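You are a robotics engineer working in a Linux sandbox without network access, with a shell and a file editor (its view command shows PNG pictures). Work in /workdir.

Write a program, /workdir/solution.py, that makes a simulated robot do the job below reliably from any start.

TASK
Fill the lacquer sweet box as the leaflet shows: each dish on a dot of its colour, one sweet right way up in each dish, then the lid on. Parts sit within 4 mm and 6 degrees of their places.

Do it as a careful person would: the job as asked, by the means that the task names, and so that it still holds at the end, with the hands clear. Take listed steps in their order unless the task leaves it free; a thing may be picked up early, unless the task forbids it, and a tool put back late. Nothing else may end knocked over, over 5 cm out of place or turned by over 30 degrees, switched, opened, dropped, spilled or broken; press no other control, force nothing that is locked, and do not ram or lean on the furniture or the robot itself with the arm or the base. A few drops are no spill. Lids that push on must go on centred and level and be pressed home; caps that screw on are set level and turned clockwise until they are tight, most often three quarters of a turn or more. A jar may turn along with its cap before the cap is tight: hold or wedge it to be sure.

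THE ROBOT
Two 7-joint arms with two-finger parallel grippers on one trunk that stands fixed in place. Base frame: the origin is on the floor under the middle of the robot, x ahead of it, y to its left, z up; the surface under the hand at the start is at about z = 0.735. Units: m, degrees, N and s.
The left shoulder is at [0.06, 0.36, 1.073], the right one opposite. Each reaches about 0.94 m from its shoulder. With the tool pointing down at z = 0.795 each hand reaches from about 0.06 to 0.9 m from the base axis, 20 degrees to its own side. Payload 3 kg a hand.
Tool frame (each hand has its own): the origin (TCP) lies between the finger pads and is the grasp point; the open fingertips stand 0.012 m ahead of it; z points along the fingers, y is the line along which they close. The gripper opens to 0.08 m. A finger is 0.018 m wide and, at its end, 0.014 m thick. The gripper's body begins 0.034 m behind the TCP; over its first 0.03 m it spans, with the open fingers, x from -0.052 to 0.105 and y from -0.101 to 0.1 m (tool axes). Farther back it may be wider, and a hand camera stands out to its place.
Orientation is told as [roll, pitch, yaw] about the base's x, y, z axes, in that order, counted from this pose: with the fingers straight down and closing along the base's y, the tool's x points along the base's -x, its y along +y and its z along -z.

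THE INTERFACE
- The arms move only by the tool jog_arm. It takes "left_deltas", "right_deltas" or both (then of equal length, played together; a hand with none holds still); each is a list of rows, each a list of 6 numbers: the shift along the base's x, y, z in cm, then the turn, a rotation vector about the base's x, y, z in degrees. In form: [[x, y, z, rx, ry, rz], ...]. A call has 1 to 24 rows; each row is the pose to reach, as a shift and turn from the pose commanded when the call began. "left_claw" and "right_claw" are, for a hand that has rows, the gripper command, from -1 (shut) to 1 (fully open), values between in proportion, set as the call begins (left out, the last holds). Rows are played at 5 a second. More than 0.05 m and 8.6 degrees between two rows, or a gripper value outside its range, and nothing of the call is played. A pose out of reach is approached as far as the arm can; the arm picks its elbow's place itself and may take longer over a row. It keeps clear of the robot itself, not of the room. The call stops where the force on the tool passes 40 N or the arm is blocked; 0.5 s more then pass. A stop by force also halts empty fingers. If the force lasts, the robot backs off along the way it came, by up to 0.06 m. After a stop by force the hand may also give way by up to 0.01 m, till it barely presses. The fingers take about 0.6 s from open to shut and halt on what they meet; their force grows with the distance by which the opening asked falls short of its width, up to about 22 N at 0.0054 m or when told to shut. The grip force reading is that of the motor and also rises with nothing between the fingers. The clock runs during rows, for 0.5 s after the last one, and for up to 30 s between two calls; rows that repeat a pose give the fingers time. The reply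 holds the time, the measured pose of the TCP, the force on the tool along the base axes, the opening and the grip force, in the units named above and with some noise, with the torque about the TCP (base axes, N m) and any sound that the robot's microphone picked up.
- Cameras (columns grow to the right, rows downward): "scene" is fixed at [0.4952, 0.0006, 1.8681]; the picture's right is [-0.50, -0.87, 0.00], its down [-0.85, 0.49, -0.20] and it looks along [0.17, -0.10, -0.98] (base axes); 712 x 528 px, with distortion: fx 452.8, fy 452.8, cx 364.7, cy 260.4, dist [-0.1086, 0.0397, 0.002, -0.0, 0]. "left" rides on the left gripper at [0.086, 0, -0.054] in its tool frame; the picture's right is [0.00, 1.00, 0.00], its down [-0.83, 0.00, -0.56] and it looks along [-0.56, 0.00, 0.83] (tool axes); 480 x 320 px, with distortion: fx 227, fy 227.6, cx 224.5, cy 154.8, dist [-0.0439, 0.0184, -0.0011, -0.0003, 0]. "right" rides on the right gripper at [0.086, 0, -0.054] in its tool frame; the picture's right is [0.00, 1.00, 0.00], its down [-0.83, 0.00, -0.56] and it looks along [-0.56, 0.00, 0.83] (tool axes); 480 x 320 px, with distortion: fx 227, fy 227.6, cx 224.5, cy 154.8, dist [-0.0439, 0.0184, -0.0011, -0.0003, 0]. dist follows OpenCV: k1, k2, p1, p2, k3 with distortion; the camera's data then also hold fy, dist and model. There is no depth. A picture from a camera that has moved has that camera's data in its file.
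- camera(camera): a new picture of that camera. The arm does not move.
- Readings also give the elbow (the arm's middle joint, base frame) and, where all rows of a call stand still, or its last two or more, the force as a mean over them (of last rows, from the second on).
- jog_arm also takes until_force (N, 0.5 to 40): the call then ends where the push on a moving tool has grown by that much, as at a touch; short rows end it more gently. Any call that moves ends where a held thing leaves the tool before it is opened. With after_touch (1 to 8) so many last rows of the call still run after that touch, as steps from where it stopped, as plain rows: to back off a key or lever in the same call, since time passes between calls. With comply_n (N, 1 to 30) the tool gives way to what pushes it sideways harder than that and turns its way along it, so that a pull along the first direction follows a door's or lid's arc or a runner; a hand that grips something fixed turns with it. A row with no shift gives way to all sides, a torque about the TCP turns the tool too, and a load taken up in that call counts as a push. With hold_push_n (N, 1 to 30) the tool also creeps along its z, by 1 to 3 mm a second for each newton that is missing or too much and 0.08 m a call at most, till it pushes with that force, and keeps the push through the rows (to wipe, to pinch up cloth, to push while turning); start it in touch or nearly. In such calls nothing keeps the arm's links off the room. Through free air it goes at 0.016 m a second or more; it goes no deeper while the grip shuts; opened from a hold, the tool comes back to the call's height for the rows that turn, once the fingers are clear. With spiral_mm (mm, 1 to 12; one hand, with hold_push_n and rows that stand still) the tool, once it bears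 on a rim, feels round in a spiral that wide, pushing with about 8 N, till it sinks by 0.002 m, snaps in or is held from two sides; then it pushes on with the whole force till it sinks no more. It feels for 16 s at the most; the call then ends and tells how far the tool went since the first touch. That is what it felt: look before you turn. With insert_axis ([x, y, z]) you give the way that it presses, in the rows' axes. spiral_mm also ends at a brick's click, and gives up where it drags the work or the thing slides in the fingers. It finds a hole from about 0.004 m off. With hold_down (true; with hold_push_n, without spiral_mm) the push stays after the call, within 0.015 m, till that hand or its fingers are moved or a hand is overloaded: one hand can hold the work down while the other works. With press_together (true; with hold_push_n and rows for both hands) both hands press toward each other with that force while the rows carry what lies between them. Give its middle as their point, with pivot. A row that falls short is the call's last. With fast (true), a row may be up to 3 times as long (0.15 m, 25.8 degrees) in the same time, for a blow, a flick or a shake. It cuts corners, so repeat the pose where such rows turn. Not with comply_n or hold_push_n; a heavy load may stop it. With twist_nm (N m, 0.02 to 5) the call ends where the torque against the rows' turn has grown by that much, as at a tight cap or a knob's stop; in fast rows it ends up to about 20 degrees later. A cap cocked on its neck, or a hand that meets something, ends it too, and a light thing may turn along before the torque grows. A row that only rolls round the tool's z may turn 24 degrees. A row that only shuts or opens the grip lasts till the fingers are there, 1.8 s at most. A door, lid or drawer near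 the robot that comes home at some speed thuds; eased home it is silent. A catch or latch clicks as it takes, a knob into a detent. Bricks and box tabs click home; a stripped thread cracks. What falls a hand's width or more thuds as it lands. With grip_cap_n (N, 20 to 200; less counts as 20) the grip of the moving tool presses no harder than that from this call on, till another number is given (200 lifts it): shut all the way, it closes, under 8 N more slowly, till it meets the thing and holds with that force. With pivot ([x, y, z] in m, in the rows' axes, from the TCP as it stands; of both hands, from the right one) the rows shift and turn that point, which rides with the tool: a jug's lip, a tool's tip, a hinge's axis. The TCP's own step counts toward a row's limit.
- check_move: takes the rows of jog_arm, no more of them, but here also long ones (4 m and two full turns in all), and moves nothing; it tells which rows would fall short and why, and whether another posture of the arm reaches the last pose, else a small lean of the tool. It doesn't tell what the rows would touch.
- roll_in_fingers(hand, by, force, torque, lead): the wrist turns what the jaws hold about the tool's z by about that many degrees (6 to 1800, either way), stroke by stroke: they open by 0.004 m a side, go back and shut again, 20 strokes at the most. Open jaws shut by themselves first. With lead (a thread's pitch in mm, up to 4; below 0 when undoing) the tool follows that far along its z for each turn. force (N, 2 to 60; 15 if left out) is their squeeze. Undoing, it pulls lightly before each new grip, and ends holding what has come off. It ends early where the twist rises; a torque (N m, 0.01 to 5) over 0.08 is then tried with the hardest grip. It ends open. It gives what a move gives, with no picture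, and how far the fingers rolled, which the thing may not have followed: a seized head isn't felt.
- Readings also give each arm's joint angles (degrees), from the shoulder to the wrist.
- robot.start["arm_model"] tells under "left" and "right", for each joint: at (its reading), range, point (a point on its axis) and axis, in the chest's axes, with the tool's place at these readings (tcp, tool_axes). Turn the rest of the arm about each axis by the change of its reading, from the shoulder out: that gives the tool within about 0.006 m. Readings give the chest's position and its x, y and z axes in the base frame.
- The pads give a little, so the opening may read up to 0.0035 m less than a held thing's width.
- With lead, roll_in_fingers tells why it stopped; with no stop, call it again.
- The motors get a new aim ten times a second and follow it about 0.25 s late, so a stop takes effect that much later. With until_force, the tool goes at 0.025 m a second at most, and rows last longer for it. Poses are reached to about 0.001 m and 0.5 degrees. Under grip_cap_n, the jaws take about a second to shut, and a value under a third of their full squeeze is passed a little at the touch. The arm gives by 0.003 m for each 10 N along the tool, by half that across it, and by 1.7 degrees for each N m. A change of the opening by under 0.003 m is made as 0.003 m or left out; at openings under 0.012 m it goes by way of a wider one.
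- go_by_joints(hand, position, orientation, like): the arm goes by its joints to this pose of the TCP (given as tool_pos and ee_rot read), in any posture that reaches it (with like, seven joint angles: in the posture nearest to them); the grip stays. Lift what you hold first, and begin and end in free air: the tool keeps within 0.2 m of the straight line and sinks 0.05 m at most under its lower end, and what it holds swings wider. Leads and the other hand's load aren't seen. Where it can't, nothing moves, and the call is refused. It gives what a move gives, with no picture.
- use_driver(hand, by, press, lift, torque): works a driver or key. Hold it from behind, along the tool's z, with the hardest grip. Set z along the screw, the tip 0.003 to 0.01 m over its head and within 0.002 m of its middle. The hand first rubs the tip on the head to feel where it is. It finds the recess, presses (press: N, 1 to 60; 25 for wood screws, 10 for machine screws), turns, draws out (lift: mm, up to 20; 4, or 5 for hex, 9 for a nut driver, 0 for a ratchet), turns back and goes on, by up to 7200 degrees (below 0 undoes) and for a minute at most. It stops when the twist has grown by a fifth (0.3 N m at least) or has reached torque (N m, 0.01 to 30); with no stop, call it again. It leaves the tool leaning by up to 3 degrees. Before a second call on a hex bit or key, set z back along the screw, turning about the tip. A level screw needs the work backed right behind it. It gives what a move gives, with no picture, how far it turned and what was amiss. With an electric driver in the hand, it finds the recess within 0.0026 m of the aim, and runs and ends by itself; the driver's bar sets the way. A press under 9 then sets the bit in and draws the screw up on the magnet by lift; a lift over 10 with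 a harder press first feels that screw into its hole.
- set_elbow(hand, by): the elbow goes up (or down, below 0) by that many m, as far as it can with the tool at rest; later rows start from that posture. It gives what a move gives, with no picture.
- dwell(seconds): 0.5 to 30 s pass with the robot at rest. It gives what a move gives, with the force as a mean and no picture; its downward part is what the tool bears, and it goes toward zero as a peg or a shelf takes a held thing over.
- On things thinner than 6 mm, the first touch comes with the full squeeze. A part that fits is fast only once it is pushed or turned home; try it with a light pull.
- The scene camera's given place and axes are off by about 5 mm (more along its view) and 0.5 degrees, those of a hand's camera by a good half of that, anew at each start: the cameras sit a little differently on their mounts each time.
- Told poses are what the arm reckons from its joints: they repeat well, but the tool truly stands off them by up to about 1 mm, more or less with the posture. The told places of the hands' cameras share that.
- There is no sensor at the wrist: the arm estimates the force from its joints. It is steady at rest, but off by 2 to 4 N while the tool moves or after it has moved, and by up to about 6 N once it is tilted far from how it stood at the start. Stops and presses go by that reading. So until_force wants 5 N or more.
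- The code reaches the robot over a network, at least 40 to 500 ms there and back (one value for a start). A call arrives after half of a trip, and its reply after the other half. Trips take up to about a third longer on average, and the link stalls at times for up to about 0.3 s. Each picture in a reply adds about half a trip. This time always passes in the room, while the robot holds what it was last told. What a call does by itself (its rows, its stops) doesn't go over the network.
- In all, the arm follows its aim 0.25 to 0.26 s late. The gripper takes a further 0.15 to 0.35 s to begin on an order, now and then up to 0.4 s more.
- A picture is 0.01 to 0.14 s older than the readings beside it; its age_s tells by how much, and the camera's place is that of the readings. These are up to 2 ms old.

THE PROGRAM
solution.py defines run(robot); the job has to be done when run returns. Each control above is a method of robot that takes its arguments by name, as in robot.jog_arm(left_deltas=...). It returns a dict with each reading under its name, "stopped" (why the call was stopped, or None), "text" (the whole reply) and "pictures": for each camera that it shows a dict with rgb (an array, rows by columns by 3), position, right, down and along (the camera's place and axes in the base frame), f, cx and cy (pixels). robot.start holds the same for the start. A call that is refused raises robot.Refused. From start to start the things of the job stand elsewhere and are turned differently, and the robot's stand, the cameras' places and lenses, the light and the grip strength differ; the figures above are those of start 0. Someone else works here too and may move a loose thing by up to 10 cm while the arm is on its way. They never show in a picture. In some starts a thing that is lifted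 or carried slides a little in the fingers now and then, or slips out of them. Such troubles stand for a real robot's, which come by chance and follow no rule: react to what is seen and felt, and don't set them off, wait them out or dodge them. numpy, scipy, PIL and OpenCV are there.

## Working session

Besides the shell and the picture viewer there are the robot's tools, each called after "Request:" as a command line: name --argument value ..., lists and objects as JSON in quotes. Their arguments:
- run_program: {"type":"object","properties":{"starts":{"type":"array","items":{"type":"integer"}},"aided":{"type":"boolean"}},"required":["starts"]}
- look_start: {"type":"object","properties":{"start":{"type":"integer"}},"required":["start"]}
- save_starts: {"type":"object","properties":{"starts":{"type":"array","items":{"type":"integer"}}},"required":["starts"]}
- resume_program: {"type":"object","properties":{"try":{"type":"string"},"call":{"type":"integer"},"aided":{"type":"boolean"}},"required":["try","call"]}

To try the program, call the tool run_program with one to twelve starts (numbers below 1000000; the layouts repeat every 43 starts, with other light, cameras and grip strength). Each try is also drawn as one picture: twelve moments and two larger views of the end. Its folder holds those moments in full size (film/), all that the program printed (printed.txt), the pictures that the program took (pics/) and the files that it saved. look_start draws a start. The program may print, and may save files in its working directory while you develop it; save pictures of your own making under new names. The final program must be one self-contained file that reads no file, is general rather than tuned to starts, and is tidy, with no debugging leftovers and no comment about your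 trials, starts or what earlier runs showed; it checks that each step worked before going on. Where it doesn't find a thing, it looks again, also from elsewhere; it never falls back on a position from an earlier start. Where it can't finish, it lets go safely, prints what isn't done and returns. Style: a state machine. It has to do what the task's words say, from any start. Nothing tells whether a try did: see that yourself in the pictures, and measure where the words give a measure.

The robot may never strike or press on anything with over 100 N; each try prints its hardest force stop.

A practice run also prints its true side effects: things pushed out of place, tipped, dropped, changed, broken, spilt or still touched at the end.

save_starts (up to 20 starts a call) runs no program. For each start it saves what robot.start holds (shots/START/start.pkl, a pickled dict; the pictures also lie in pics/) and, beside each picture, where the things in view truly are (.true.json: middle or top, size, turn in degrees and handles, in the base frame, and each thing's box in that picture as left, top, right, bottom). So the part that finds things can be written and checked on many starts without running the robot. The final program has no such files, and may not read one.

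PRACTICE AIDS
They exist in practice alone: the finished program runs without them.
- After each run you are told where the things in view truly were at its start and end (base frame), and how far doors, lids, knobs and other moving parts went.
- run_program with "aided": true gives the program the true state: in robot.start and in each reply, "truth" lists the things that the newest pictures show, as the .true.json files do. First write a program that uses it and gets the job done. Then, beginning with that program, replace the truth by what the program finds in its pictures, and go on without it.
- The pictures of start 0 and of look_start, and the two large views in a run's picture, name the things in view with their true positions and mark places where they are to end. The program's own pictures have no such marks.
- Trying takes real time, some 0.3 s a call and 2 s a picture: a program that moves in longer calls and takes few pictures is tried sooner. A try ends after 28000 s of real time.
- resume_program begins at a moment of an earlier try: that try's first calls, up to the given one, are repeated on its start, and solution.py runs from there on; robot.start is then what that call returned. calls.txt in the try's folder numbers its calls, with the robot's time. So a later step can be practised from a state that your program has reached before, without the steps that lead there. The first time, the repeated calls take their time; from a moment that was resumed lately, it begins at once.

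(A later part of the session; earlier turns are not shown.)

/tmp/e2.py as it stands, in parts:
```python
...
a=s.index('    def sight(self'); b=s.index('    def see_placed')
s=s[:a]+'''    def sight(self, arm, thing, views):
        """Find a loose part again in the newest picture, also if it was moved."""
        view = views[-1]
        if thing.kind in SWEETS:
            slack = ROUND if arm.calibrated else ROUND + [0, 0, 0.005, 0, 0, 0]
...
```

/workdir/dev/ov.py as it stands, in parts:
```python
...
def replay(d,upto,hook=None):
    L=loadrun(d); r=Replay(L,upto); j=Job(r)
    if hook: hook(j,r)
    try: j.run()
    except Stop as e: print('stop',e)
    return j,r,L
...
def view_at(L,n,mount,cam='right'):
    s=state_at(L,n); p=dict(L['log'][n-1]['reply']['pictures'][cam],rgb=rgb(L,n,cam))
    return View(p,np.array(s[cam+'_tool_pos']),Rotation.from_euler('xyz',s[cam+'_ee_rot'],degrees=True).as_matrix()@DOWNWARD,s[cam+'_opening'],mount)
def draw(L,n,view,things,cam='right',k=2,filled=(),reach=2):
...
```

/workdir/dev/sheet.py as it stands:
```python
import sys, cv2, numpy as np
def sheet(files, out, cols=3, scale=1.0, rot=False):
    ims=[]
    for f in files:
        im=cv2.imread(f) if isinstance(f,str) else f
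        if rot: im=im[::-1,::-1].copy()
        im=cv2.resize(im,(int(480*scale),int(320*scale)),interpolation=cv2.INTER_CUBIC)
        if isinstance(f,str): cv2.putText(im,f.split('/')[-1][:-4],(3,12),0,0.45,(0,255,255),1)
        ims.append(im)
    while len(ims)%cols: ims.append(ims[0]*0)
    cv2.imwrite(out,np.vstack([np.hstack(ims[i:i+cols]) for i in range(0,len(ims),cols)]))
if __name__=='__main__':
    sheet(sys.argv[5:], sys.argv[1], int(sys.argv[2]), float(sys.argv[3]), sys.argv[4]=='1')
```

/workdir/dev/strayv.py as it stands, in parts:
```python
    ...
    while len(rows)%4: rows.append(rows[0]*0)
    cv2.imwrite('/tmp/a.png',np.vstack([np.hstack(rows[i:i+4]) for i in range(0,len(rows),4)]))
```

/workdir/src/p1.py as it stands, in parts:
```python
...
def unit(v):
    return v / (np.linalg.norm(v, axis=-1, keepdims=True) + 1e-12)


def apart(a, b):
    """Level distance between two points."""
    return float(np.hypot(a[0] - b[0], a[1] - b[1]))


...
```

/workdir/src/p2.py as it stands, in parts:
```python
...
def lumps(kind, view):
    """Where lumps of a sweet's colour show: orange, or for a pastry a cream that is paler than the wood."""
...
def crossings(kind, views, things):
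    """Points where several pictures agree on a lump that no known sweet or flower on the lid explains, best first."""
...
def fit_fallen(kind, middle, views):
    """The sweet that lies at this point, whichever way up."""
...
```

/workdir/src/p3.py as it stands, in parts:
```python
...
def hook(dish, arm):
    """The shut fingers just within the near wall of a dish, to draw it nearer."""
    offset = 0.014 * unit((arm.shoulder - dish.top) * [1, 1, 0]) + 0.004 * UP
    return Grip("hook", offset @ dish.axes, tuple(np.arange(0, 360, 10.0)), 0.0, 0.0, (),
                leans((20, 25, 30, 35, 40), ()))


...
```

Request:
run_program --starts '[1,5,8,14,20,22,27,33,36,41]' --aided true

```text
start 1: the program ran to its end; ended at 1499 s after 675 calls; force stops 0; side effects: none; picture: runs/041_start1/film.png
truly, at the start (base frame, m): pink fan dish middle [0.756, 0.242, 0.761], turned -90.0 degrees; mooncake middle [0.522, -0.324, 0.759], turned -90.0 degrees; green fan dish middle [0.756, 0.054, 0.761], turned -12.0 degrees; white pastry middle [0.456, -0.273, 0.754], turned 85.0 degrees; pink fan dish middle [0.651, 0.1, 0.761], turned -90.0 degrees; mooncake middle [0.531, -0.591, 0.755], turned -178.0 degrees; green fan dish middle [0.651, 0.242, 0.761], turned -90.0 degrees; white pastry middle [0.483, -0.108, 0.759], turned 132.0 degrees; pink fan dish middle [0.552, 0.3, 0.761], turned -114.0 degrees; mooncake middle [0.459, -0.183, 0.755], turned 113.0 degrees; green fan dish middle [0.553, 0.121, 0.761], turned -87.0 degrees; white pastry middle [0.451, -0.442, 0.753], turned -104.0 degrees; yellow six-sided dish middle [0.518, -0.025, 0.761], turned -90.0 degrees; dried persimmon middle [0.522, -0.251, 0.757], turned -90.0 degrees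; lacquer lid middle [0.692, -0.435, 0.768], turned -90.0 degrees; sweet box board middle [0.64, -0.13, 0.741], turned -90.0 degrees
truly, at the end (base frame, m): pink fan dish middle [0.73, -0.188, 0.767], turned 30.0 degrees; mooncake middle [0.733, -0.072, 0.769], turned -90.0 degrees; green fan dish middle [0.666, -0.188, 0.767], turned -30.0 degrees; white pastry middle [0.456, -0.273, 0.754], turned 85.0 degrees; pink fan dish middle [0.633, -0.133, 0.767], turned -90.0 degrees; mooncake middle [0.697, -0.244, 0.805], turned -120.0 degrees; green fan dish middle [0.763, -0.132, 0.767], turned 90.0 degrees; white pastry middle [0.483, -0.108, 0.759], turned 132.0 degrees; pink fan dish middle [0.73, -0.076, 0.767], turned 150.0 degrees; mooncake middle [0.665, -0.192, 0.769], turned 160.0 degrees; green fan dish middle [0.665, -0.076, 0.767], turned -150.0 degrees; white pastry middle [0.451, -0.442, 0.753], turned -104.0 degrees; yellow six-sided dish middle [0.698, -0.132, 0.767], turned -90.0 degrees; dried persimmon middle [0.522, -0.251, 0.757], turned -90.0 degrees; lacquer lid middle [0.692, -0.435, 0.768], turned -90.0 degrees; six-dot tile middle [0.458, 0.56, 0.74], turned -1.0 degrees
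calls 675 clock 1499.2 cpu 147 6 ['not done: 1 x mooncake', 'not done: 3 x pastry', 'not done: 1 x persimmon', 'not done: 1 x lid']

start 5: the program ran to its end; ended at 1831 s after 1039 calls; force stops 0; side effects: none; picture: runs/041_start5/film.png
truly, at the start (base frame, m): pink fan dish middle [0.856, 0.192, 0.761], turned -90.0 degrees; mooncake middle [0.563, -0.39, 0.757], turned 91.0 degrees; green fan dish middle [0.856, 0.05, 0.761], turned -90.0 degrees; white pastry middle [0.622, -0.155, 0.759], turned -90.0 degrees; pink fan dish middle [0.751, 0.05, 0.761], turned -90.0 degrees; mooncake middle [0.584, -0.625, 0.759], turned 60.0 degrees; green fan dish middle [0.751, 0.192, 0.761], turned -90.0 degrees; white pastry middle [0.634, -0.371, 0.759], turned 80.0 degrees; pink fan dish middle [0.648, 0.24, 0.761], turned 79.0 degrees; mooncake middle [0.559, -0.222, 0.755], turned 107.0 degrees; green fan dish middle [0.646, 0.05, 0.761], turned -90.0 degrees; white pastry middle [0.573, -0.518, 0.759], turned 145.0 degrees; yellow six-sided dish middle [0.618, -0.075, 0.761], turned -90.0 degrees; dried persimmon middle [0.622, -0.301, 0.757], turned -90.0 degrees; lacquer lid middle [0.792, -0.485, 0.768], turned -90.0 degrees; sweet box board middle [0.74, -0.18, 0.741], turned -90.0 degrees
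truly, at the end (base frame, m): green fan dish middle [0.862, -0.182, 0.767], turned 90.0 degrees; lacquer lid middle [0.798, -0.183, 0.803], turned -90.0 degrees; eight-dot tile middle [0.467, 0.51, 0.74], turned 0.0 degrees; nine-dot tile middle [0.498, 0.51, 0.74], turned 0.0 degrees; seven-dot tile middle [0.528, 0.51, 0.74], turned 0.0 degrees; nine-dot tile middle [0.36, 0.617, 0.74], turned -90.0 degrees; six-dot tile middle [0.558, 0.51, 0.74], turned -1.0 degrees; five-dot tile middle [0.589, 0.51, 0.74], turned 0.0 degrees; one-bamboo tile middle [0.619, 0.51, 0.74], turned 0.0 degrees; four-dot tile middle [0.65, 0.51, 0.74], turned -1.0 degrees; four-bamboo tile middle [0.68, 0.51, 0.74], turned -1.0 degrees; three-dot tile middle [0.711, 0.51, 0.74], turned 1.0 degrees; nine-bamboo tile middle [0.742, 0.51, 0.74], turned 0.0 degrees; two-bamboo tile middle [0.69, 0.682, 0.732], turned 7.0 degrees; nine-bamboo tile middle [0.511, 0.837, 0.732], turned -100.0 degrees; one-dot tile middle [0.772, 0.51, 0.74], turned 1.0 degrees
calls 1039 clock 1831.2 cpu 172 16 []

start 8: the program ran to its end; ended at 2577 s after 1175 calls; force stops 0; side effects: none; picture: runs/041_start8/film.png
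truly, at the start (base frame, m): pink fan dish middle [0.823, 0.152, 0.761], turned -88.0 degrees; mooncake middle [0.592, -0.436, 0.759], turned -13.0 degrees; green fan dish middle [0.806, 0.0, 0.761], turned -90.0 degrees; white pastry middle [0.588, -0.209, 0.759], turned -104.0 degrees; pink fan dish middle [0.7, -0.018, 0.761], turned 72.0 degrees; mooncake middle [0.512, -0.693, 0.754], turned -21.0 degrees; green fan dish middle [0.701, 0.142, 0.761], turned -90.0 degrees; white pastry middle [0.527, -0.507, 0.759], turned -81.0 degrees; pink fan dish middle [0.597, 0.157, 0.761], turned -105.0 degrees; mooncake middle [0.525, -0.44, 0.759], turned 157.0 degrees; green fan dish middle [0.596, 0.0, 0.761], turned -90.0 degrees; white pastry middle [0.522, -0.592, 0.759], turned -24.0 degrees; yellow six-sided dish middle [0.568, -0.125, 0.761], turned -90.0 degrees; dried persimmon middle [0.507, -0.039, 0.752], turned -52.0 degrees; lacquer lid middle [0.742, -0.535, 0.768], turned -90.0 degrees; sweet box board middle [0.69, -0.23, 0.741], turned -90.0 degrees
truly, at the end (base frame, m): pink fan dish middle [0.78, -0.174, 0.767], turned 150.0 degrees; mooncake middle [0.679, -0.229, 0.769], turned -29.0 degrees; green fan dish middle [0.813, -0.23, 0.767], turned 90.0 degrees; white pastry middle [0.714, -0.171, 0.769], turned -125.0 degrees; pink fan dish middle [0.78, -0.286, 0.767], turned 30.0 degrees; mooncake middle [0.782, -0.172, 0.769], turned 144.0 degrees; green fan dish middle [0.716, -0.286, 0.767], turned -29.0 degrees; white pastry middle [0.719, -0.281, 0.769], turned 32.0 degrees; pink fan dish middle [0.683, -0.23, 0.767], turned -90.0 degrees; mooncake middle [0.782, -0.29, 0.769], turned -44.0 degrees; green fan dish middle [0.715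, -0.174, 0.767], turned -150.0 degrees; white pastry middle [0.816, -0.231, 0.769], turned -24.0 degrees; yellow six-sided dish middle [0.748, -0.229, 0.767], turned -90.0 degrees; dried persimmon middle [0.506, -0.039, 0.751], turned -51.0 degrees; lacquer lid middle [0.742, -0.535, 0.768], turned -90.0 degrees; eight-dot tile middle [0.417, 0.46, 0.74], turned 0.0 degrees
calls 1175 clock 2577.0 cpu 266 23 ['not done: 1 x pastry', 'not done: 1 x persimmon', 'not done: 1 x lid']

start 14: the program ran to its end; ended at 3153 s after 1691 calls; force stops 0; side effects: none; picture: runs/041_start14/film.png
truly, at the start (base frame, m): pink fan dish middle [0.856, 0.142, 0.761], turned -90.0 degrees; mooncake middle [0.622, -0.424, 0.759], turned -90.0 degrees; green fan dish middle [0.87, -0.016, 0.761], turned -106.0 degrees; white pastry middle [0.622, -0.205, 0.759], turned -90.0 degrees; pink fan dish middle [0.753, -0.035, 0.761], turned -91.0 degrees; mooncake middle [0.552, -0.686, 0.753], turned -177.0 degrees; green fan dish middle [0.751, 0.142, 0.761], turned -90.0 degrees; white pastry middle [0.622, -0.497, 0.759], turned -90.0 degrees; pink fan dish middle [0.609, 0.149, 0.761], turned 163.0 degrees; mooncake middle [0.589, -0.284, 0.759], turned -153.0 degrees; green fan dish middle [0.646, 0.0, 0.761], turned -90.0 degrees; white pastry middle [0.56, -0.572, 0.755], turned -53.0 degrees; yellow six-sided dish middle [0.618, -0.125, 0.761], turned -90.0 degrees; dried persimmon middle [0.555, -0.409, 0.751], turned 98.0 degrees; lacquer lid middle [0.792, -0.535, 0.768], turned -90.0 degrees; sweet box board middle [0.74, -0.23, 0.741], turned -90.0 degrees
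truly, at the end (base frame, m): pink fan dish middle [0.83, -0.174, 0.767], turned 150.0 degrees; mooncake middle [0.833, -0.289, 0.769], turned 173.0 degrees; green fan dish middle [0.864, -0.232, 0.767], turned 90.0 degrees; white pastry middle [0.746, -0.285, 0.778], turned -101.0 degrees; pink fan dish middle [0.733, -0.231, 0.767], turned -90.0 degrees; mooncake middle [0.731, -0.231, 0.769], turned -123.0 degrees; green fan dish middle [0.765, -0.286, 0.767], turned -30.0 degrees; white pastry middle [0.763, -0.171, 0.769], turned -14.0 degrees; pink fan dish middle [0.831, -0.287, 0.767], turned 30.0 degrees; mooncake middle [0.834, -0.171, 0.769], turned -152.0 degrees; green fan dish middle [0.766, -0.174, 0.767], turned -151.0 degrees; white pastry middle [0.866, -0.23, 0.769], turned 160.0 degrees; yellow six-sided dish middle [0.798, -0.23, 0.767], turned -90.0 degrees; dried persimmon middle [0.554, -0.409, 0.751], turned 98.0 degrees; lacquer lid middle [0.792, -0.535, 0.768], turned -90.0 degrees; eight-dot tile middle [0.467, 0.46, 0.74], turned 0.0 degrees
calls 1691 clock 3152.8 cpu 355 40 ['not done: 1 x pastry', 'not done: 1 x persimmon', 'not done: 1 x lid']

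start 20: the program ran to its end; ended at 2412 s after 1269 calls; force stops 0; side effects: none; picture: runs/041_start20/film.png
truly, at the start (base frame, m): pink fan dish middle [0.856, 0.142, 0.761], turned -90.0 degrees; mooncake middle [0.639, -0.468, 0.759], turned -69.0 degrees; green fan dish middle [0.87, -0.015, 0.761], turned -85.0 degrees; white pastry middle [0.622, -0.205, 0.759], turned -90.0 degrees; pink fan dish middle [0.753, -0.01, 0.761], turned 72.0 degrees; mooncake middle [0.668, -0.711, 0.747], turned -177.0 degrees; green fan dish middle [0.751, 0.142, 0.761], turned -90.0 degrees; white pastry middle [0.558, -0.476, 0.754], turned 85.0 degrees; pink fan dish middle [0.652, 0.174, 0.761], turned 92.0 degrees; mooncake middle [0.635, -0.295, 0.759], turned 60.0 degrees; green fan dish middle [0.646, 0.0, 0.761], turned -90.0 degrees; white pastry middle [0.558, -0.57, 0.754], turned 82.0 degrees; yellow six-sided dish middle [0.618, -0.125, 0.761], turned -90.0 degrees; dried persimmon middle [0.624, -0.364, 0.757], turned 13.0 degrees; lacquer lid middle [0.792, -0.535, 0.768], turned -90.0 degrees; sweet box board middle [0.74, -0.23, 0.741], turned -90.0 degrees
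truly, at the end (base frame, m): pink fan dish middle [0.831, -0.174, 0.767], turned 150.0 degrees; mooncake middle [0.731, -0.23, 0.769], turned -85.0 degrees; green fan dish middle [0.864, -0.23, 0.767], turned 90.0 degrees; white pastry middle [0.772, -0.17, 0.769], turned -72.0 degrees; pink fan dish middle [0.831, -0.287, 0.767], turned 30.0 degrees; mooncake middle [0.833, -0.289, 0.769], turned -148.0 degrees; green fan dish middle [0.766, -0.287, 0.767], turned -30.0 degrees; white pastry middle [0.765, -0.289, 0.769], turned -172.0 degrees; pink fan dish middle [0.734, -0.23, 0.767], turned -90.0 degrees; mooncake middle [0.833, -0.171, 0.769], turned 152.0 degrees; green fan dish middle [0.766, -0.175, 0.767], turned -150.0 degrees; white pastry middle [0.748, -0.22, 0.793], turned -135.0 degrees; yellow six-sided dish middle [0.799, -0.23, 0.767], turned -90.0 degrees; dried persimmon middle [0.624, -0.364, 0.757], turned 13.0 degrees; lacquer lid middle [0.792, -0.535, 0.768], turned -90.0 degrees; eight-dot tile middle [0.467, 0.46, 0.74], turned 0.0 degrees
calls 1269 clock 2412.2 cpu 297 19 ['not done: 2 x pastry', 'not done: 1 x persimmon', 'not done: 1 x lid']

start 22: the program ran to its end; ended at 2550 s after 1277 calls; force stops 0; side effects: none; picture: runs/041_start22/film.png
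truly, at the start (base frame, m): pink fan dish middle [0.756, 0.242, 0.761], turned -90.0 degrees; mooncake middle [0.545, -0.381, 0.759], turned -104.0 degrees; green fan dish middle [0.756, 0.1, 0.761], turned -90.0 degrees; white pastry middle [0.496, -0.13, 0.759], turned -165.0 degrees; pink fan dish middle [0.651, 0.1, 0.761], turned -90.0 degrees; mooncake middle [0.548, -0.463, 0.759], turned 92.0 degrees; green fan dish middle [0.665, 0.277, 0.761], turned -106.0 degrees; white pastry middle [0.46, -0.405, 0.755], turned 167.0 degrees; pink fan dish middle [0.522, 0.314, 0.761], turned 82.0 degrees; mooncake middle [0.453, -0.227, 0.754], turned 178.0 degrees; green fan dish middle [0.525, 0.131, 0.761], turned -96.0 degrees; white pastry middle [0.519, -0.631, 0.747], turned -50.0 degrees; yellow six-sided dish middle [0.518, -0.025, 0.761], turned -90.0 degrees; dried persimmon middle [0.522, -0.251, 0.757], turned -90.0 degrees; lacquer lid middle [0.692, -0.435, 0.768], turned -90.0 degrees; sweet box board middle [0.64, -0.13, 0.741], turned -90.0 degrees
truly, at the end (base frame, m): pink fan dish middle [0.73, -0.074, 0.767], turned 150.0 degrees; mooncake middle [0.731, -0.19, 0.769], turned -104.0 degrees; green fan dish middle [0.666, -0.187, 0.767], turned -30.0 degrees; white pastry middle [0.665, -0.071, 0.769], turned -125.0 degrees; pink fan dish middle [0.633, -0.131, 0.767], turned -90.0 degrees; mooncake middle [0.629, -0.13, 0.769], turned -14.0 degrees; green fan dish middle [0.763, -0.13, 0.767], turned 90.0 degrees; white pastry middle [0.766, -0.13, 0.769], turned 36.0 degrees; pink fan dish middle [0.73, -0.187, 0.767], turned 30.0 degrees; mooncake middle [0.733, -0.072, 0.769], turned 171.0 degrees; green fan dish middle [0.665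, -0.075, 0.767], turned -150.0 degrees; white pastry middle [0.672, -0.181, 0.77], turned -1.0 degrees; yellow six-sided dish middle [0.698, -0.13, 0.767], turned -91.0 degrees; dried persimmon middle [0.522, -0.251, 0.757], turned -90.0 degrees; lacquer lid middle [0.692, -0.435, 0.768], turned -90.0 degrees; nine-dot tile middle [0.398, 0.56, 0.74], turned 0.0 degrees
calls 1277 clock 2549.9 cpu 289 22 ['not done: 1 x pastry', 'not done: 1 x persimmon', 'not done: 1 x lid']

start 27: the program ran to its end; ended at 1737 s after 1025 calls; force stops 0; side effects: none; picture: runs/041_start27/film.png
truly, at the start (base frame, m): pink fan dish middle [0.856, 0.242, 0.761], turned -90.0 degrees; mooncake middle [0.558, -0.373, 0.755], turned -175.0 degrees; green fan dish middle [0.875, 0.086, 0.761], turned -130.0 degrees; white pastry middle [0.574, -0.306, 0.759], turned 111.0 degrees; pink fan dish middle [0.751, 0.1, 0.761], turned -90.0 degrees; mooncake middle [0.658, -0.629, 0.747], turned 111.0 degrees; green fan dish middle [0.748, 0.257, 0.761], turned -61.0 degrees; white pastry middle [0.585, -0.105, 0.759], turned 94.0 degrees; pink fan dish middle [0.646, 0.242, 0.761], turned -90.0 degrees; mooncake middle [0.652, -0.184, 0.759], turned 35.0 degrees; green fan dish middle [0.646, 0.1, 0.761], turned -90.0 degrees; white pastry middle [0.593, -0.498, 0.759], turned -86.0 degrees; yellow six-sided dish middle [0.593, -0.024, 0.761], turned 8.0 degrees; dried persimmon middle [0.559, -0.206, 0.752], turned -150.0 degrees; lacquer lid middle [0.792, -0.435, 0.768], turned -90.0 degrees; five-dot tile middle [0.589, 0.56, 0.74], turned 0.0 degrees
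truly, at the end (base frame, m): green fan dish middle [0.863, -0.133, 0.767], turned 89.0 degrees; lacquer lid middle [0.797, -0.133, 0.803], turned -91.0 degrees; six-dot tile middle [0.558, 0.56, 0.74], turned -1.0 degrees; nine-dot tile middle [0.36, 0.667, 0.74], turned -90.0 degrees; five-dot tile middle [0.589, 0.56, 0.74], turned 0.0 degrees; one-bamboo tile middle [0.62, 0.56, 0.74], turned 0.0 degrees; four-dot tile middle [0.65, 0.56, 0.74], turned -1.0 degrees; four-bamboo tile middle [0.68, 0.56, 0.74], turned -1.0 degrees; three-dot tile middle [0.711, 0.56, 0.74], turned 1.0 degrees; nine-bamboo tile middle [0.742, 0.56, 0.74], turned 0.0 degrees; one-dot tile middle [0.772, 0.56, 0.74], turned 1.0 degrees
calls 1025 clock 1736.7 cpu 176 15 []

start 33: the program ran to its end; ended at 2212 s after 1105 calls; force stops 0; side effects: none; picture: runs/041_start33/film.png
truly, at the start (base frame, m): pink fan dish middle [0.756, 0.242, 0.761], turned -90.0 degrees; mooncake middle [0.453, -0.212, 0.753], turned 111.0 degrees; green fan dish middle [0.756, 0.1, 0.761], turned -90.0 degrees; white pastry middle [0.455, -0.146, 0.754], turned 98.0 degrees; pink fan dish middle [0.651, 0.1, 0.761], turned -90.0 degrees; mooncake middle [0.455, -0.509, 0.754], turned -58.0 degrees; green fan dish middle [0.651, 0.242, 0.761], turned -90.0 degrees; white pastry middle [0.544, -0.387, 0.759], turned -2.0 degrees; pink fan dish middle [0.546, 0.242, 0.761], turned -90.0 degrees; mooncake middle [0.505, -0.299, 0.759], turned 116.0 degrees; green fan dish middle [0.546, 0.1, 0.761], turned -90.0 degrees; white pastry middle [0.488, -0.61, 0.747], turned 31.0 degrees; yellow six-sided dish middle [0.488, -0.02, 0.761], turned -32.0 degrees; dried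 persimmon middle [0.46, -0.402, 0.753], turned -32.0 degrees; lacquer lid middle [0.692, -0.435, 0.768], turned -90.0 degrees; lacquer sweet box middle [0.698, -0.13, 0.77], turned -90.0 degrees
truly, at the end (base frame, m): pink fan dish middle [0.73, -0.187, 0.767], turned 30.0 degrees; mooncake middle [0.631, -0.13, 0.769], turned 61.0 degrees; green fan dish middle [0.666, -0.187, 0.767], turned -31.0 degrees; white pastry middle [0.673, -0.193, 0.77], turned 25.0 degrees; pink fan dish middle [0.731, -0.074, 0.767], turned 150.0 degrees; mooncake middle [0.732, -0.072, 0.769], turned -91.0 degrees; green fan dish middle [0.763, -0.131, 0.767], turned 90.0 degrees; white pastry middle [0.665, -0.072, 0.769], turned 49.0 degrees; pink fan dish middle [0.634, -0.13, 0.767], turned -91.0 degrees; mooncake middle [0.732, -0.19, 0.769], turned 96.0 degrees; green fan dish middle [0.666, -0.075, 0.767], turned -151.0 degrees; white pastry middle [0.767, -0.131, 0.769], turned 41.0 degrees; yellow six-sided dish middle [0.698, -0.131, 0.767], turned -30.0 degrees; dried persimmon middle [0.46, -0.402, 0.752], turned -33.0 degrees; lacquer lid middle [0.692, -0.435, 0.768], turned -90.0 degrees; nine-dot tile middle [0.398, 0.56, 0.74], turned 0.0 degrees
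calls 1105 clock 2211.3 cpu 223 16 ['not done: 1 x pastry', 'not done: 1 x persimmon', 'not done: 1 x lid']

start 36: the program ran to its end; ended at 1334 s after 758 calls; force stops 0; side effects: none; picture: runs/041_start36/film.png
truly, at the start (base frame, m): pink fan dish middle [0.856, 0.242, 0.761], turned -90.0 degrees; mooncake middle [0.622, -0.324, 0.759], turned -90.0 degrees; green fan dish middle [0.856, 0.1, 0.761], turned -90.0 degrees; white pastry middle [0.618, -0.163, 0.759], turned -159.0 degrees; pink fan dish middle [0.751, 0.1, 0.761], turned -90.0 degrees; mooncake middle [0.645, -0.546, 0.759], turned 170.0 degrees; green fan dish middle [0.734, 0.271, 0.761], turned 70.0 degrees; white pastry middle [0.622, -0.397, 0.759], turned -90.0 degrees; pink fan dish middle [0.63, 0.241, 0.761], turned 101.0 degrees; mooncake middle [0.56, -0.247, 0.755], turned -90.0 degrees; green fan dish middle [0.646, 0.1, 0.761], turned -90.0 degrees; white pastry middle [0.551, -0.44, 0.753], turned 104.0 degrees; yellow six-sided dish middle [0.618, -0.025, 0.761], turned -90.0 degrees; dried persimmon middle [0.652, -0.254, 0.757], turned 86.0 degrees; lacquer lid middle [0.792, -0.435, 0.768], turned -90.0 degrees; sweet box board middle [0.74, -0.13, 0.741], turned -90.0 degrees
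truly, at the end (base frame, m): pink fan dish middle [0.831, -0.074, 0.767], turned 150.0 degrees; mooncake middle [0.73, -0.13, 0.769], turned 162.0 degrees; green fan dish middle [0.765, -0.186, 0.767], turned -30.0 degrees; white pastry middle [0.618, -0.163, 0.759], turned -159.0 degrees; pink fan dish middle [0.733, -0.13, 0.767], turned -91.0 degrees; green fan dish middle [0.862, -0.13, 0.767], turned 90.0 degrees; white pastry middle [0.622, -0.397, 0.759], turned -90.0 degrees; mooncake middle [0.843, -0.069, 0.778], turned -48.0 degrees; green fan dish middle [0.765, -0.074, 0.767], turned -150.0 degrees; white pastry middle [0.551, -0.44, 0.753], turned 104.0 degrees; yellow six-sided dish middle [0.797, -0.13, 0.767], turned -90.0 degrees; dried persimmon middle [0.652, -0.254, 0.757], turned 86.0 degrees; lacquer lid middle [0.792, -0.435, 0.768], turned -90.0 degrees; eight-dot tile middle [0.467, 0.56, 0.74], turned 0.0 degrees; nine-dot tile middle [0.498, 0.56, 0.74], turned 0.0 degrees; seven-dot tile middle [0.528, 0.56, 0.74], turned 0.0 degrees
calls 758 clock 1334.2 cpu 151 13 ['not done: 1 x mooncake', 'not done: 3 x pastry', 'not done: 1 x persimmon', 'not done: 1 x lid']

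start 41: the program ran to its end; ended at 2152 s after 1144 calls; force stops 0; side effects: none; picture: runs/041_start41/film.png
truly, at the start (base frame, m): pink fan dish middle [0.756, 0.292, 0.761], turned -90.0 degrees; mooncake middle [0.46, -0.262, 0.755], turned -173.0 degrees; green fan dish middle [0.756, 0.15, 0.761], turned -90.0 degrees; white pastry middle [0.458, 0.235, 0.754], turned 131.0 degrees; pink fan dish middle [0.651, 0.15, 0.761], turned -90.0 degrees; mooncake middle [0.563, -0.554, 0.747], turned -179.0 degrees; green fan dish middle [0.651, 0.292, 0.761], turned -90.0 degrees; white pastry middle [0.48, -0.367, 0.759], turned -57.0 degrees; pink fan dish middle [0.534, 0.36, 0.761], turned 17.0 degrees; mooncake middle [0.503, -0.112, 0.759], turned 0.0 degrees; green fan dish middle [0.546, 0.15, 0.761], turned -90.0 degrees; white pastry middle [0.488, -0.579, 0.747], turned 110.0 degrees; yellow six-sided dish middle [0.518, 0.025, 0.761], turned -90.0 degrees; dried persimmon middle [0.537, -0.224, 0.757], turned 171.0 degrees; lacquer lid middle [0.692, -0.385, 0.768], turned -90.0 degrees; sweet box board middle [0.64, -0.08, 0.741], turned -90.0 degrees
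truly, at the end (base frame, m): pink fan dish middle [0.73, -0.023, 0.767], turned 150.0 degrees; mooncake middle [0.63, -0.08, 0.769], turned 146.0 degrees; green fan dish middle [0.665, -0.137, 0.767], turned -30.0 degrees; white pastry middle [0.766, -0.08, 0.769], turned 30.0 degrees; pink fan dish middle [0.633, -0.081, 0.767], turned -91.0 degrees; mooncake middle [0.663, -0.022, 0.769], turned -101.0 degrees; green fan dish middle [0.763, -0.08, 0.767], turned 90.0 degrees; white pastry middle [0.662, -0.139, 0.769], turned -58.0 degrees; pink fan dish middle [0.729, -0.137, 0.767], turned 30.0 degrees; mooncake middle [0.731, -0.14, 0.769], turned 31.0 degrees; green fan dish middle [0.666, -0.024, 0.767], turned -150.0 degrees; white pastry middle [0.746, -0.025, 0.775], turned -166.0 degrees; yellow six-sided dish middle [0.698, -0.08, 0.767], turned -90.0 degrees; dried persimmon middle [0.537, -0.224, 0.757], turned 171.0 degrees; lacquer lid middle [0.692, -0.385, 0.768], turned -90.0 degrees; nine-dot tile middle [0.398, 0.61, 0.74], turned 0.0 degrees
calls 1144 clock 2152.2 cpu 260 16 ['not done: 1 x pastry', 'not done: 1 x persimmon', 'not done: 1 x lid']
```

```bash
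cd /workdir; cat > dev/drops.sh <<'EOF'
#!/bin/bash
# compact story of the drops in a run
for f in "$@"; do echo "=== $f"; grep -E "^DROP|^setback|fallen \['|^not as|not done|plan .* hook" $f/out.txt | grep -v "don't show together" | sed -E "s/setback: //; s/   fallen \['[a-z]+ \[[^]]*\] yaw [-0-9.]+/F/; s/ sh [0-9.]+ \| true \[[0-9.]+, [-0-9.]+, / z/; s/ yaw [-0-9.]+//; s/ err.*//; s/a fallen [a-z]+ had to be picked up/PICKED/; s/   plan (.*) hook.*/HOOK \1/; s/ part / /" | awk '/^DROP/{printf "\n"} {printf "%s; ", $0} END{print ""}'; done
EOF
chmod +x dev/drops.sh; dev/drops.sh runs/041_start*
```

```text
=== runs/041_start1

DROP mooncake [([0.029, 0.053], 0.769, 0)] call 205; F tilt 5.7 m 0.73 z0.769] tilt 0; 
DROP mooncake [([-0.039, -0.059], 0.769, 0)] call 289; F tilt 8.7 m 0.70 z0.769] tilt 0; not as the leaflet shows: a mooncake fell into a green dish and cannot be taken out; 
DROP mooncake [([-0.001, -0.112], 0.805, 0)] call 375; no mooncake is in sight; no mooncake is in sight; no mooncake is in sight; not done: 1 x mooncake; not done: 3 x pastry; not done: 1 x persimmon; not done: 1 x lid; 
=== runs/041_start14
the yellow lies otherwise than thought; HOOK right; the green lies otherwise than thought; 
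DROP mooncake [([0.027, 0.056], 0.769, 0)] call 244; F tilt 4.1 m 0.80 z0.769] tilt 0; 
DROP mooncake [([-0.072, -0.005], 0.78, 45)] call 319; F tilt 46.2 m 0.76 z0.78] tilt 45; PICKED; the mooncake lies otherwise than thought; 
DROP mooncake [([-0.076, -0.044], 0.799, 20)] call 440; F tilt 21.7 m 0.74 z0.799] tilt 20; PICKED; 
DROP pastry [([-0.053, -0.053], 0.778, 57)] call 543; F tilt 56.6 m 0.84 z0.778] tilt 57; a fallen pastry cannot be taken; the pastry is not in the fingers; F tilt 54.4 m 0.85 z0.778] tilt 55; a fallen pastry cannot be taken; the pastry lies otherwise than thought; the pastry is not in the fingers; F tilt 54.8 m 0.85 z0.778] tilt 55; a fallen pastry cannot be taken; 
DROP pastry [([-0.053, -0.053], 0.778, 55), ([-0.08, -0.145], 0.759, 180)] call 804; F tilt 175.2 m 0.70 z0.759] tilt 180; the pastry is not in the fingers; F tilt 173.2 m 0.74 z0.759] tilt 180; PICKED; F tilt 175.3 m 0.84 z0.759] tilt 180; the fingers met something at the pastry part; PICKED; F tilt 104.6 m 0.81 z0.767] tilt 104; PICKED; F tilt 53.8 m 0.81 z0.778] tilt 55; a fallen pastry cannot be taken; the pastry is not in the fingers; F tilt 54.1 m 0.85 z0.778] tilt 55; a fallen pastry cannot be taken; the sweet does not go down; F tilt 52.1 m 0.83 z0.778] tilt 53; a fallen pastry cannot be taken; the pastry is not in the fingers; F tilt 52.5 m 0.81 z0.778] tilt 53; a fallen pastry cannot be taken; the sweet does not go down; F tilt 52.3 m 0.79 z0.778] tilt 53; a fallen pastry cannot be taken; the pastry is not in the fingers; F tilt 52.6 m 0.82 z0.778] tilt 53; a fallen pastry cannot be taken; no pastry is in sight; F tilt 52.7 m 0.82 z0.778] tilt 53; a fallen pastry cannot be taken; no pastry is in sight; F tilt 52.5 m 0.82 z0.778] tilt 53; a fallen pastry cannot be taken; no pastry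 is in sight; F tilt 52.5 m 0.79 z0.778] tilt 53; a fallen pastry cannot be taken; no pastry is in sight; F tilt 53.0 m 0.81 z0.778] tilt 53; a fallen pastry cannot be taken; not done: 1 x pastry; not done: 1 x persimmon; not done: 1 x lid; 
=== runs/041_start20
HOOK right; the green lies otherwise than thought; 
DROP mooncake [([0.002, 0.038], 0.793, 0)] call 240; F tilt 1.4 m 0.84 z0.793] tilt 0; PICKED; 
DROP mooncake [([-0.005, 0.089], 0.799, 19)] call 341; no mooncake is in sight; no mooncake is in sight; no mooncake is in sight; no mooncake is in sight; F tilt 24.1 m 0.71 z0.799] tilt 19; PICKED; 
DROP mooncake [([-0.028, 0.12], 0.768, 90)] call 685; F tilt 89.3 m 0.65 z0.768] tilt 90; PICKED; the pastry is not in the fingers; 
DROP pastry [([-0.027, 0.06], 0.769, 180)] call 830; the pastry lies otherwise than thought; the pastry lies otherwise than thought; 
DROP pastry [([-0.027, 0.06], 0.769, 180), ([-0.051, 0.01], 0.793, 0)] call 975; no pastry is in sight; no pastry is in sight; no pastry is in sight; not done: 2 x pastry; not done: 1 x persimmon; not done: 1 x lid; 
=== runs/041_start22
the pink is not where it was; 
DROP mooncake [([0.013, 0.023], 0.793, 0)] call 243; F tilt 0.7 m 0.84 z0.793] tilt 0; the mooncake is not in the fingers; F tilt 0.5 m 0.85 z0.793] tilt 0; PICKED; 
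DROP mooncake [([0.028, 0.075], 0.778, 90)] call 393; F tilt 93.3 m 0.75 z0.778] tilt 90; PICKED; 
DROP mooncake [([-0.008, 0.034], 0.793, 0)] call 506; F tilt 1.0 m 0.80 z0.793] tilt 0; PICKED; 
DROP pastry [([-0.083, -0.039], 0.8, 27)] call 604; F tilt 27.1 m 0.75 z0.8] tilt 27; PICKED; 
DROP pastry [([-0.025, -0.051], 0.77, 170)] call 706; the pastry lies otherwise than thought; the pastry is not in the fingers; F tilt 160.1 m 0.57 z0.77] tilt 170; a fallen pastry cannot be taken; no pastry is in sight; F tilt 159.3 m 0.60 z0.77] tilt 170; a fallen pastry cannot be taken; no pastry is in sight; F tilt 164.1 m 0.57 z0.77] tilt 170; a fallen pastry cannot be taken; no pastry is in sight; no pastry is in sight; F tilt 169.4 m 0.79 z0.77] tilt 170; a fallen pastry cannot be taken; not done: 1 x pastry; not done: 1 x persimmon; not done: 1 x lid; 
=== runs/041_start27
the pink is not where it was; 
DROP mooncake [([-0.118, -0.032], 0.768, 90)] call 293; F tilt 88.3 m 0.67 z0.768] tilt 90; PICKED; 
DROP mooncake [([-0.057, 0.006], 0.778, 90)] call 399; F tilt 91.1 m 0.64 z0.778] tilt 90; PICKED; F tilt 89.9 m 0.56 z0.768] tilt 90; PICKED; 
DROP mooncake [([-0.001, 0.004], 0.779, 37)] call 542; F tilt 36.6 m 0.66 z0.779] tilt 37; PICKED; 
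DROP pastry [([-0.038, -0.06], 0.769, 0)] call 645; F tilt 0.3 m 0.89 z0.769] tilt 0; 
DROP pastry [([-0.039, 0.058], 0.769, 0)] call 720; F tilt 0.1 m 0.87 z0.769] tilt 0; 
DROP pastry [([0.046, -0.029], 0.793, 0)] call 795; F tilt 0.2 m 0.92 z0.793] tilt 0; PICKED; the persimmon lies otherwise than thought; 
DROP persimmon [([-0.027, -0.014], 0.791, 0)] call 916; F tilt 4.0 m 0.80 z0.791] tilt 0; PICKED; 
=== runs/041_start33
the green is not where it was; 
DROP mooncake [([0.006, -0.001], 0.778, 90)] call 248; F tilt 91.3 m 0.72 z0.778] tilt 90; PICKED; 
DROP mooncake [([0.006, 0.039], 0.793, 0)] call 363; F tilt 1.5 m 0.87 z0.793] tilt 0; PICKED; 
DROP mooncake [([0.022, 0.033], 0.793, 0)] call 475; F tilt 1.0 m 0.83 z0.793] tilt 0; PICKED; 
DROP pastry [([-0.088, -0.148], 0.759, 180)] call 575; F tilt 174.9 m 0.79 z0.759] tilt 180; PICKED; F tilt 104.7 m 0.86 z0.767] tilt 104; PICKED; 
DROP pastry [([-0.045, -0.087], 0.805, 0)] call 703; F tilt 0.5 m 0.91 z0.805] tilt 0; PICKED; 
DROP pastry [([-0.025, -0.062], 0.77, 172)] call 819; no pastry is in sight; no pastry is in sight; no pastry is in sight; not done: 1 x pastry; not done: 1 x persimmon; not done: 1 x lid; 
=== runs/041_start36

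DROP mooncake [([-0.073, -0.026], 0.793, 0)] call 236; F tilt 2.2 m 0.79 z0.793] tilt 0; PICKED; 
DROP mooncake [([-0.072, 0.004], 0.778, 90)] call 340; F tilt 89.1 m 0.77 z0.778] tilt 90; PICKED; the mooncake is not in the fingers; 
DROP mooncake [([0.046, 0.061], 0.778, 90)] call 493; F tilt 90.5 m 0.64 z0.778] tilt 90; a fallen mooncake cannot be taken; no mooncake is in sight; F tilt 89.9 m 0.60 z0.778] tilt 90; a fallen mooncake cannot be taken; no mooncake is in sight; F tilt 89.8 m 0.65 z0.778] tilt 90; a fallen mooncake cannot be taken; no mooncake is in sight; F tilt 89.7 m 0.66 z0.778] tilt 90; a fallen mooncake cannot be taken; not done: 1 x mooncake; not done: 3 x pastry; not done: 1 x persimmon; not done: 1 x lid; 
=== runs/041_start41
the pink lies otherwise than thought; 
DROP mooncake [([0.045, 0.059], 0.778, 90)] call 240; F tilt 91.7 m 0.66 z0.778] tilt 90; PICKED; 
DROP mooncake [([-0.006, 0.005], 0.778, 90)] call 338; F tilt 89.2 m 0.73 z0.778] tilt 90; the mooncake left the fingers; F tilt 4.0 m 0.66 z0.769] tilt 0; not as the leaflet shows: a mooncake fell into a green dish and cannot be taken out; 
DROP mooncake [([-0.071, -0.009], 0.769, 0)] call 486; F tilt 2.8 m 0.77 z0.769] tilt 0; 
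DROP pastry [([-0.036, -0.061], 0.769, 0)] call 564; F tilt 0.4 m 0.91 z0.769] tilt 0; 
DROP pastry [([0.005, 0.008], 0.778, 56)] call 634; no pastry is in sight; F tilt 55.4 m 0.79 z0.778] tilt 56; the pastry is not in the fingers; F tilt 54.1 m 0.84 z0.778] tilt 55; the pastry is not in the fingers; no pastry is in sight; F tilt 54.3 m 0.82 z0.778] tilt 55; PICKED; the pastry is not in the fingers; 
DROP pastry [([0.049, 0.055], 0.775, 136)] call 1068; F tilt 133.3 m 0.76 z0.775] tilt 136; a fallen pastry cannot be taken; not done: 1 x pastry; not done: 1 x persimmon; not done: 1 x lid; 
=== runs/041_start5

DROP mooncake [([-0.088, -0.058], 0.805, 0)] call 241; F tilt 45.9 m 0.67 z0.805] tilt 0; PICKED; 
DROP mooncake [([-0.057, 0.0], 0.778, 90)] call 357; F tilt 90.5 m 0.78 z0.778] tilt 90; PICKED; the mooncake lies otherwise than thought; 
DROP mooncake [([-0.004, -0.005], 0.778, 90)] call 479; F tilt 91.0 m 0.81 z0.778] tilt 90; PICKED; 
DROP pastry [([-0.075, -0.032], 0.793, 0)] call 589; F tilt 0.1 m 0.92 z0.793] tilt 0; PICKED; 
DROP pastry [([-0.097, -0.141], 0.759, 180)] call 692; F tilt 176.4 m 0.89 z0.759] tilt 180; PICKED; F tilt 104.9 m 0.93 z0.767] tilt 104; PICKED; 
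DROP pastry [([0.041, -0.031], 0.793, 0)] call 826; F tilt 0.3 m 0.93 z0.793] tilt 0; PICKED; 
DROP persimmon [([-0.041, -0.031], 0.792, 15)] call 928; F tilt 16.3 m 0.59 z0.792] tilt 15; PICKED; 
=== runs/041_start8

DROP mooncake [([0.038, 0.055], 0.778, 90)] call 203; F tilt 90.9 m 0.74 z0.778] tilt 90; PICKED; 
DROP mooncake [([0.013, 0.137], 0.768, 90)] call 305; F tilt 92.1 m 0.76 z0.768] tilt 90; PICKED; F tilt 177.9 m 0.93 z0.759] tilt 180; PICKED; F tilt 89.7 m 0.87 z0.768] tilt 90; PICKED; 
DROP mooncake [([-0.009, 0.002], 0.778, 90)] call 469; F tilt 91.1 m 0.70 z0.778] tilt 90; PICKED; 
DROP pastry [([-0.029, -0.051], 0.769, 180)] call 576; F tilt 176.9 m 0.84 z0.769] tilt 180; a fallen pastry cannot be taken; 
DROP pastry [([-0.072, -0.035], 0.793, 0), ([-0.029, -0.051], 0.769, 180)] call 682; F tilt 0.1 m 0.65 z0.793] tilt 0; the pastry is not in the fingers; F tilt 0.3 m 0.91 z0.793] tilt 0; the pastry is not in the fingers; F tilt 0.5 m 0.90 z0.793] tilt 0; PICKED; F tilt 176.5 m 0.83 z0.769] tilt 180; a fallen pastry cannot be taken; no pastry is in sight; F tilt 176.3 m 0.82 z0.769] tilt 180; a fallen pastry cannot be taken; no pastry is in sight; F tilt 175.7 m 0.76 z0.769] tilt 180; a fallen pastry cannot be taken; no pastry is in sight; F tilt 178.6 m 0.81 z0.769] tilt 180; a fallen pastry cannot be taken; no pastry is in sight; F tilt 177.7 m 0.85 z0.769] tilt 180; a fallen pastry cannot be taken; not done: 1 x pastry; not done: 1 x persimmon; not done: 1 x lid; 
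```

```bash
cd /workdir/dev && cat slips.py | head -40; grep -h "^setback" ../runs/02[2-9]_*/out.txt ../runs/03[0-6]_*/out.txt ../runs/037*/printed.txt | sort | uniq -c | sort -rn | head -30; ls -d ../runs/02[2-9]_* ../runs/03[0-7]_* | wc -l; grep -E "camera|leads|== s" ../runs/041_start1/out.txt | awk '/leads|==/{print;next} $1>375&&$1<480{printf $1" "}' | tail -22 | cut -c1-200
```

```text
from rl import *
import re
for d in sorted(sum((glob.glob('/workdir/runs/'+a) for a in sys.argv[1:]),[])):
    if not os.path.exists(d+'/log.pkl'): continue
    L=loadrun(d); log=L['log']; out=open(d+'/out.txt').read().split('\n')
    # setbacks that tell of a lost part
    last=0
    for k,l in enumerate(out):
        m=re.match(r'(\d+) ',l)
        if m: last=int(m.group(1))
        if l.startswith('setback') and ('fingers' in l and 'met' not in l or 'show' in l):
            g=[i for i in range(last-1,last-14,-1) if log[i]['call']=='jog_arm' and np.abs(log[i]['kw'].get('right_deltas',log[i]['kw'].get('left_deltas'))).max()==0]
            if not g: continue
            g=g[0]; h='right' if 'right_deltas' in log[g]['kw'] else 'left'; t0=log[g]['reply']['clock']; p0=np.array(log[g]['reply'][h+'_tool_pos'])
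            ev=[(round(e['reply']['clock']-t0,1),np.round(np.array(e['reply'][h+'_tool_pos'])-p0,2).tolist(),e['reply'][h+'_finger_force'],'L' if 'left the tool' in (e['reply'].get('stopped') or '') else '') for e in log[g:last] if e['call']=='jog_arm']
            print(os.path.basename(d),l[9:34],[ (a,b[2],round(float(np.hypot(b[0],b[1])),2),c,s) for a,b,c,s in ev][:4])
     60 setback: the pastry part is not in the fingers
     27 setback: the hand met something on its way
     12 setback: the pastry part lies otherwise than thought
     12 setback: no pink part is in sight
     10 setback: the persimmon part lies otherwise than thought
      6 setback: the mooncake part is not in the fingers
      6 setback: no mooncake part is in sight
      5 setback: the green part lies otherwise than thought
      4 setback: the yellow part lies otherwise than thought
      4 setback: the sweet and the box don't show together
      4 setback: no green part is in sight
      3 setback: the pink part lies otherwise than thought
      3 setback: the mooncake part lies otherwise than thought
      3 setback: the green part is not where it was
      3 setback: the green part is not in the fingers
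      3 setback: the dish and the box don't show together
      2 setback: the yellow part is not where it was
      2 setback: the sweet does not go down
      2 setback: the persimmon part is not where it was
      2 setback: the persimmon part is not in the fingers
      2 setback: the dish does not go down
      1 setback: the pink part is not where it was
      1 setback: the pink part is not in the fingers
      1 setback: the pastry part left the fingers
      1 setback: the mooncake part left the fingers
      1 setback: the mooncake part is not where it was
      1 setback: the lid part is not in the fingers
      1 setback: the fingers met something at the pink part
      1 setback: not in place: [('mooncake', 4)]
84
425 427 429 431 == search (call 431)
435 437 439 441 == search (call 441)
444 446 448 450 == survey (call 450)
456 458 460 462 464 466 468 470 473 476 478    leads [[0.698, -0.24, 0.809], [0.521, -0.215, 0.749], [0.719, -0.004, 0.779], [0.488, -0.066, 0.749], [0.72, -0.266, 0.759]]
== search (call 483)
== search (call 492)
== search (call 502)
== search (call 511)
== search (call 521)
== survey (call 530)
   leads [[0.698, -0.24, 0.807], [0.486, -0.068, 0.749], [0.651, -0.31, 0.759], [0.607, -0.34, 0.753]]
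== search (call 559)
== search (call 568)
== search (call 578)
== search (call 587)
== survey (call 596)
   leads [[0.697, -0.242, 0.803], [0.608, -0.341, 0.747], [0.49, -0.067, 0.751], [0.725, 0.032, 0.747], [0.727, -0.284, 0.759]]
== search (call 624)
== search (call 633)
== search (call 643)
== search (call 652)
== search (call 662)
```

```bash
cd /workdir/dev && python slips.py '02[2-9]_*' '03[0-6]_*' 2>/dev/null | grep -E "dish|green|pink|yellow|lid" | cut -c1-220; grep -E "camera" ../runs/041_start1/out.txt | awk '$1>483&&$1<493{printf $1" "}'; grep -E "camera|leads|== s" ../runs/041_start20/out.txt | awk '/leads|==/{print;next} $1>341&&$1<400{printf $1" "}' | sed -n 8,22p | cut -c1-200
```

```text
026_start27 the green part is not in  [(0.0, 0.0, 0.0, 0.1, '')]
026_start27 the green part is not in  [(0.0, 0.0, 0.0, 0.0, '')]
026_start27 the dish and the box don' [(0.0, 0.0, 0.0, 0.1, ''), (1.3, 0.06, 0.0, 0.0, ''), (2.4, 0.06, 0.03, 0.0, ''), (7.1, 0.06, 0.15, 0.1, '')]
026_start3 the dish and the box don' [(0.0, 0.0, 0.0, 0.1, ''), (1.7, 0.06, 0.0, 0.1, ''), (3.0, 0.06, 0.03, 0.1, ''), (7.7, 0.06, 0.22, 0.1, '')]
028_start23 the dish and the box don' [(0.0, 0.0, 0.0, 0.1, ''), (1.4, 0.06, 0.0, 0.1, ''), (3.4, 0.06, 0.22, 0.1, ''), (4.5, 0.05, 0.22, 0.1, '')]
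036_start41 the green part is not in  [(0.0, 0.0, 0.0, 23.0, ''), (1.6, 0.07, 0.0, 18.1, 'L'), (2.6, 0.07, 0.0, 17.7, '')]
036_start41 the lid part is not in th [(0.0, 0.0, 0.0, 22.9, ''), (1.3, 0.06, 0.0, 18.1, 'L'), (2.4, 0.06, 0.0, 18.1, '')]
486 488 490 492 == seat_dish (call 131)
== set_down (call 150)
== seat_dish (call 164)
== set_down (call 201)
== seat_dish (call 216)
== survey (call 248)
   leads [[0.8, -0.192, 0.795], [0.696, -0.227, 0.771], [0.715, -0.174, 0.747]]
== search (call 278)
== set_down (call 294)
== search (call 299)
343 344 == survey (call 349)
351 353 355 357 359 361 363 365 368 371 374 376 381    leads [[0.794, -0.141, 0.803], [0.683, -0.245, 0.799], [0.703, -0.189, 0.763]]
== search (call 381)
384 386 388 390 == search (call 390)
393 395 397 399 == search (call 399)
```

```bash
cd /workdir/dev && cat > /tmp/t7.py <<'EOF'
import sys; sys.path.insert(0,'/workdir/dev')
from ov import *
import io,contextlib
ims=[]
for s,ns,lead in ((1,(486,488,490,492),[0.698,-0.24,0.809]),(20,(384,386,388,390),[0.794,-0.141,0.803])):
    with contextlib.redirect_stdout(io.StringIO()): j,r,L=replay(f'041_start{s}',12)
    V=[view_at(L,n,j.right.mount) for n in ns]
    T=L['log'][ns[0]-1]['reply']['truth']; T=T['things'] if isinstance(T,dict) else T
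    q=min((q for q in T if q['name']=='mooncake'),key=lambda q:apart(q['centre'],lead)); c=np.array(q['centre']); print(q)
    for v in V: print([int(1000*np.linalg.norm(np.cross(c-v.eye,unit(p-v.eye)))) for p in lumps('mooncake',v)])
    A=crossings('mooncake',V,[]); print(np.round(A,3))
    p=min(A,key=lambda p:apart(p,c)); t=fit_fallen('mooncake',p,V); print(t.middle-c,t.tilt,t.match,t.shown)
    ims+=[draw(L,n,v,[t],k=1) for n,v in zip(ns,V)]
sheet(ims,'/tmp/a.png',4,1)
EOF
python /tmp/t7.py
```

```text
{'name': 'mooncake', 'centre': [0.697, -0.244, 0.805], 'size': [0.042, 0.042, 0.024], 'yaw': -120.0, 'tilt': 0, 'foot_top_z': [0.793, 0.817]}
[65, 10, 12, 99, 15]
[55, 9, 13, 87, 50, 58, 67]
[26, 10, 12, 68, 72]
[45, 12, 11, 86, 49, 80]
[[ 0.7  -0.24  0.79]
 [ 0.66 -0.19  0.78]
 [ 0.7  -0.31  0.75]
 [ 0.72 -0.39  0.76]
 [ 0.75 -0.34  0.75]]
[ 0.   -0.   -0.01] 50.94550319584483 0.2604166666666667 1.0
{'name': 'mooncake', 'centre': [0.794, -0.141, 0.799], 'size': [0.042, 0.042, 0.024], 'yaw': 72.0, 'tilt': 19, 'foot_top_z': [0.778, 0.82]}
[4, 57, 62, 48]
[94, 13, 9]
[93, 8, 13]
[12, 8, 75, 51]
[[ 0.79 -0.14  0.81]
 [ 0.74 -0.23  0.78]
 [ 0.85 -0.13  0.79]]
[-0.    0.    0.01] 59.91129396408976 0.3229166666666667 1.0
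```

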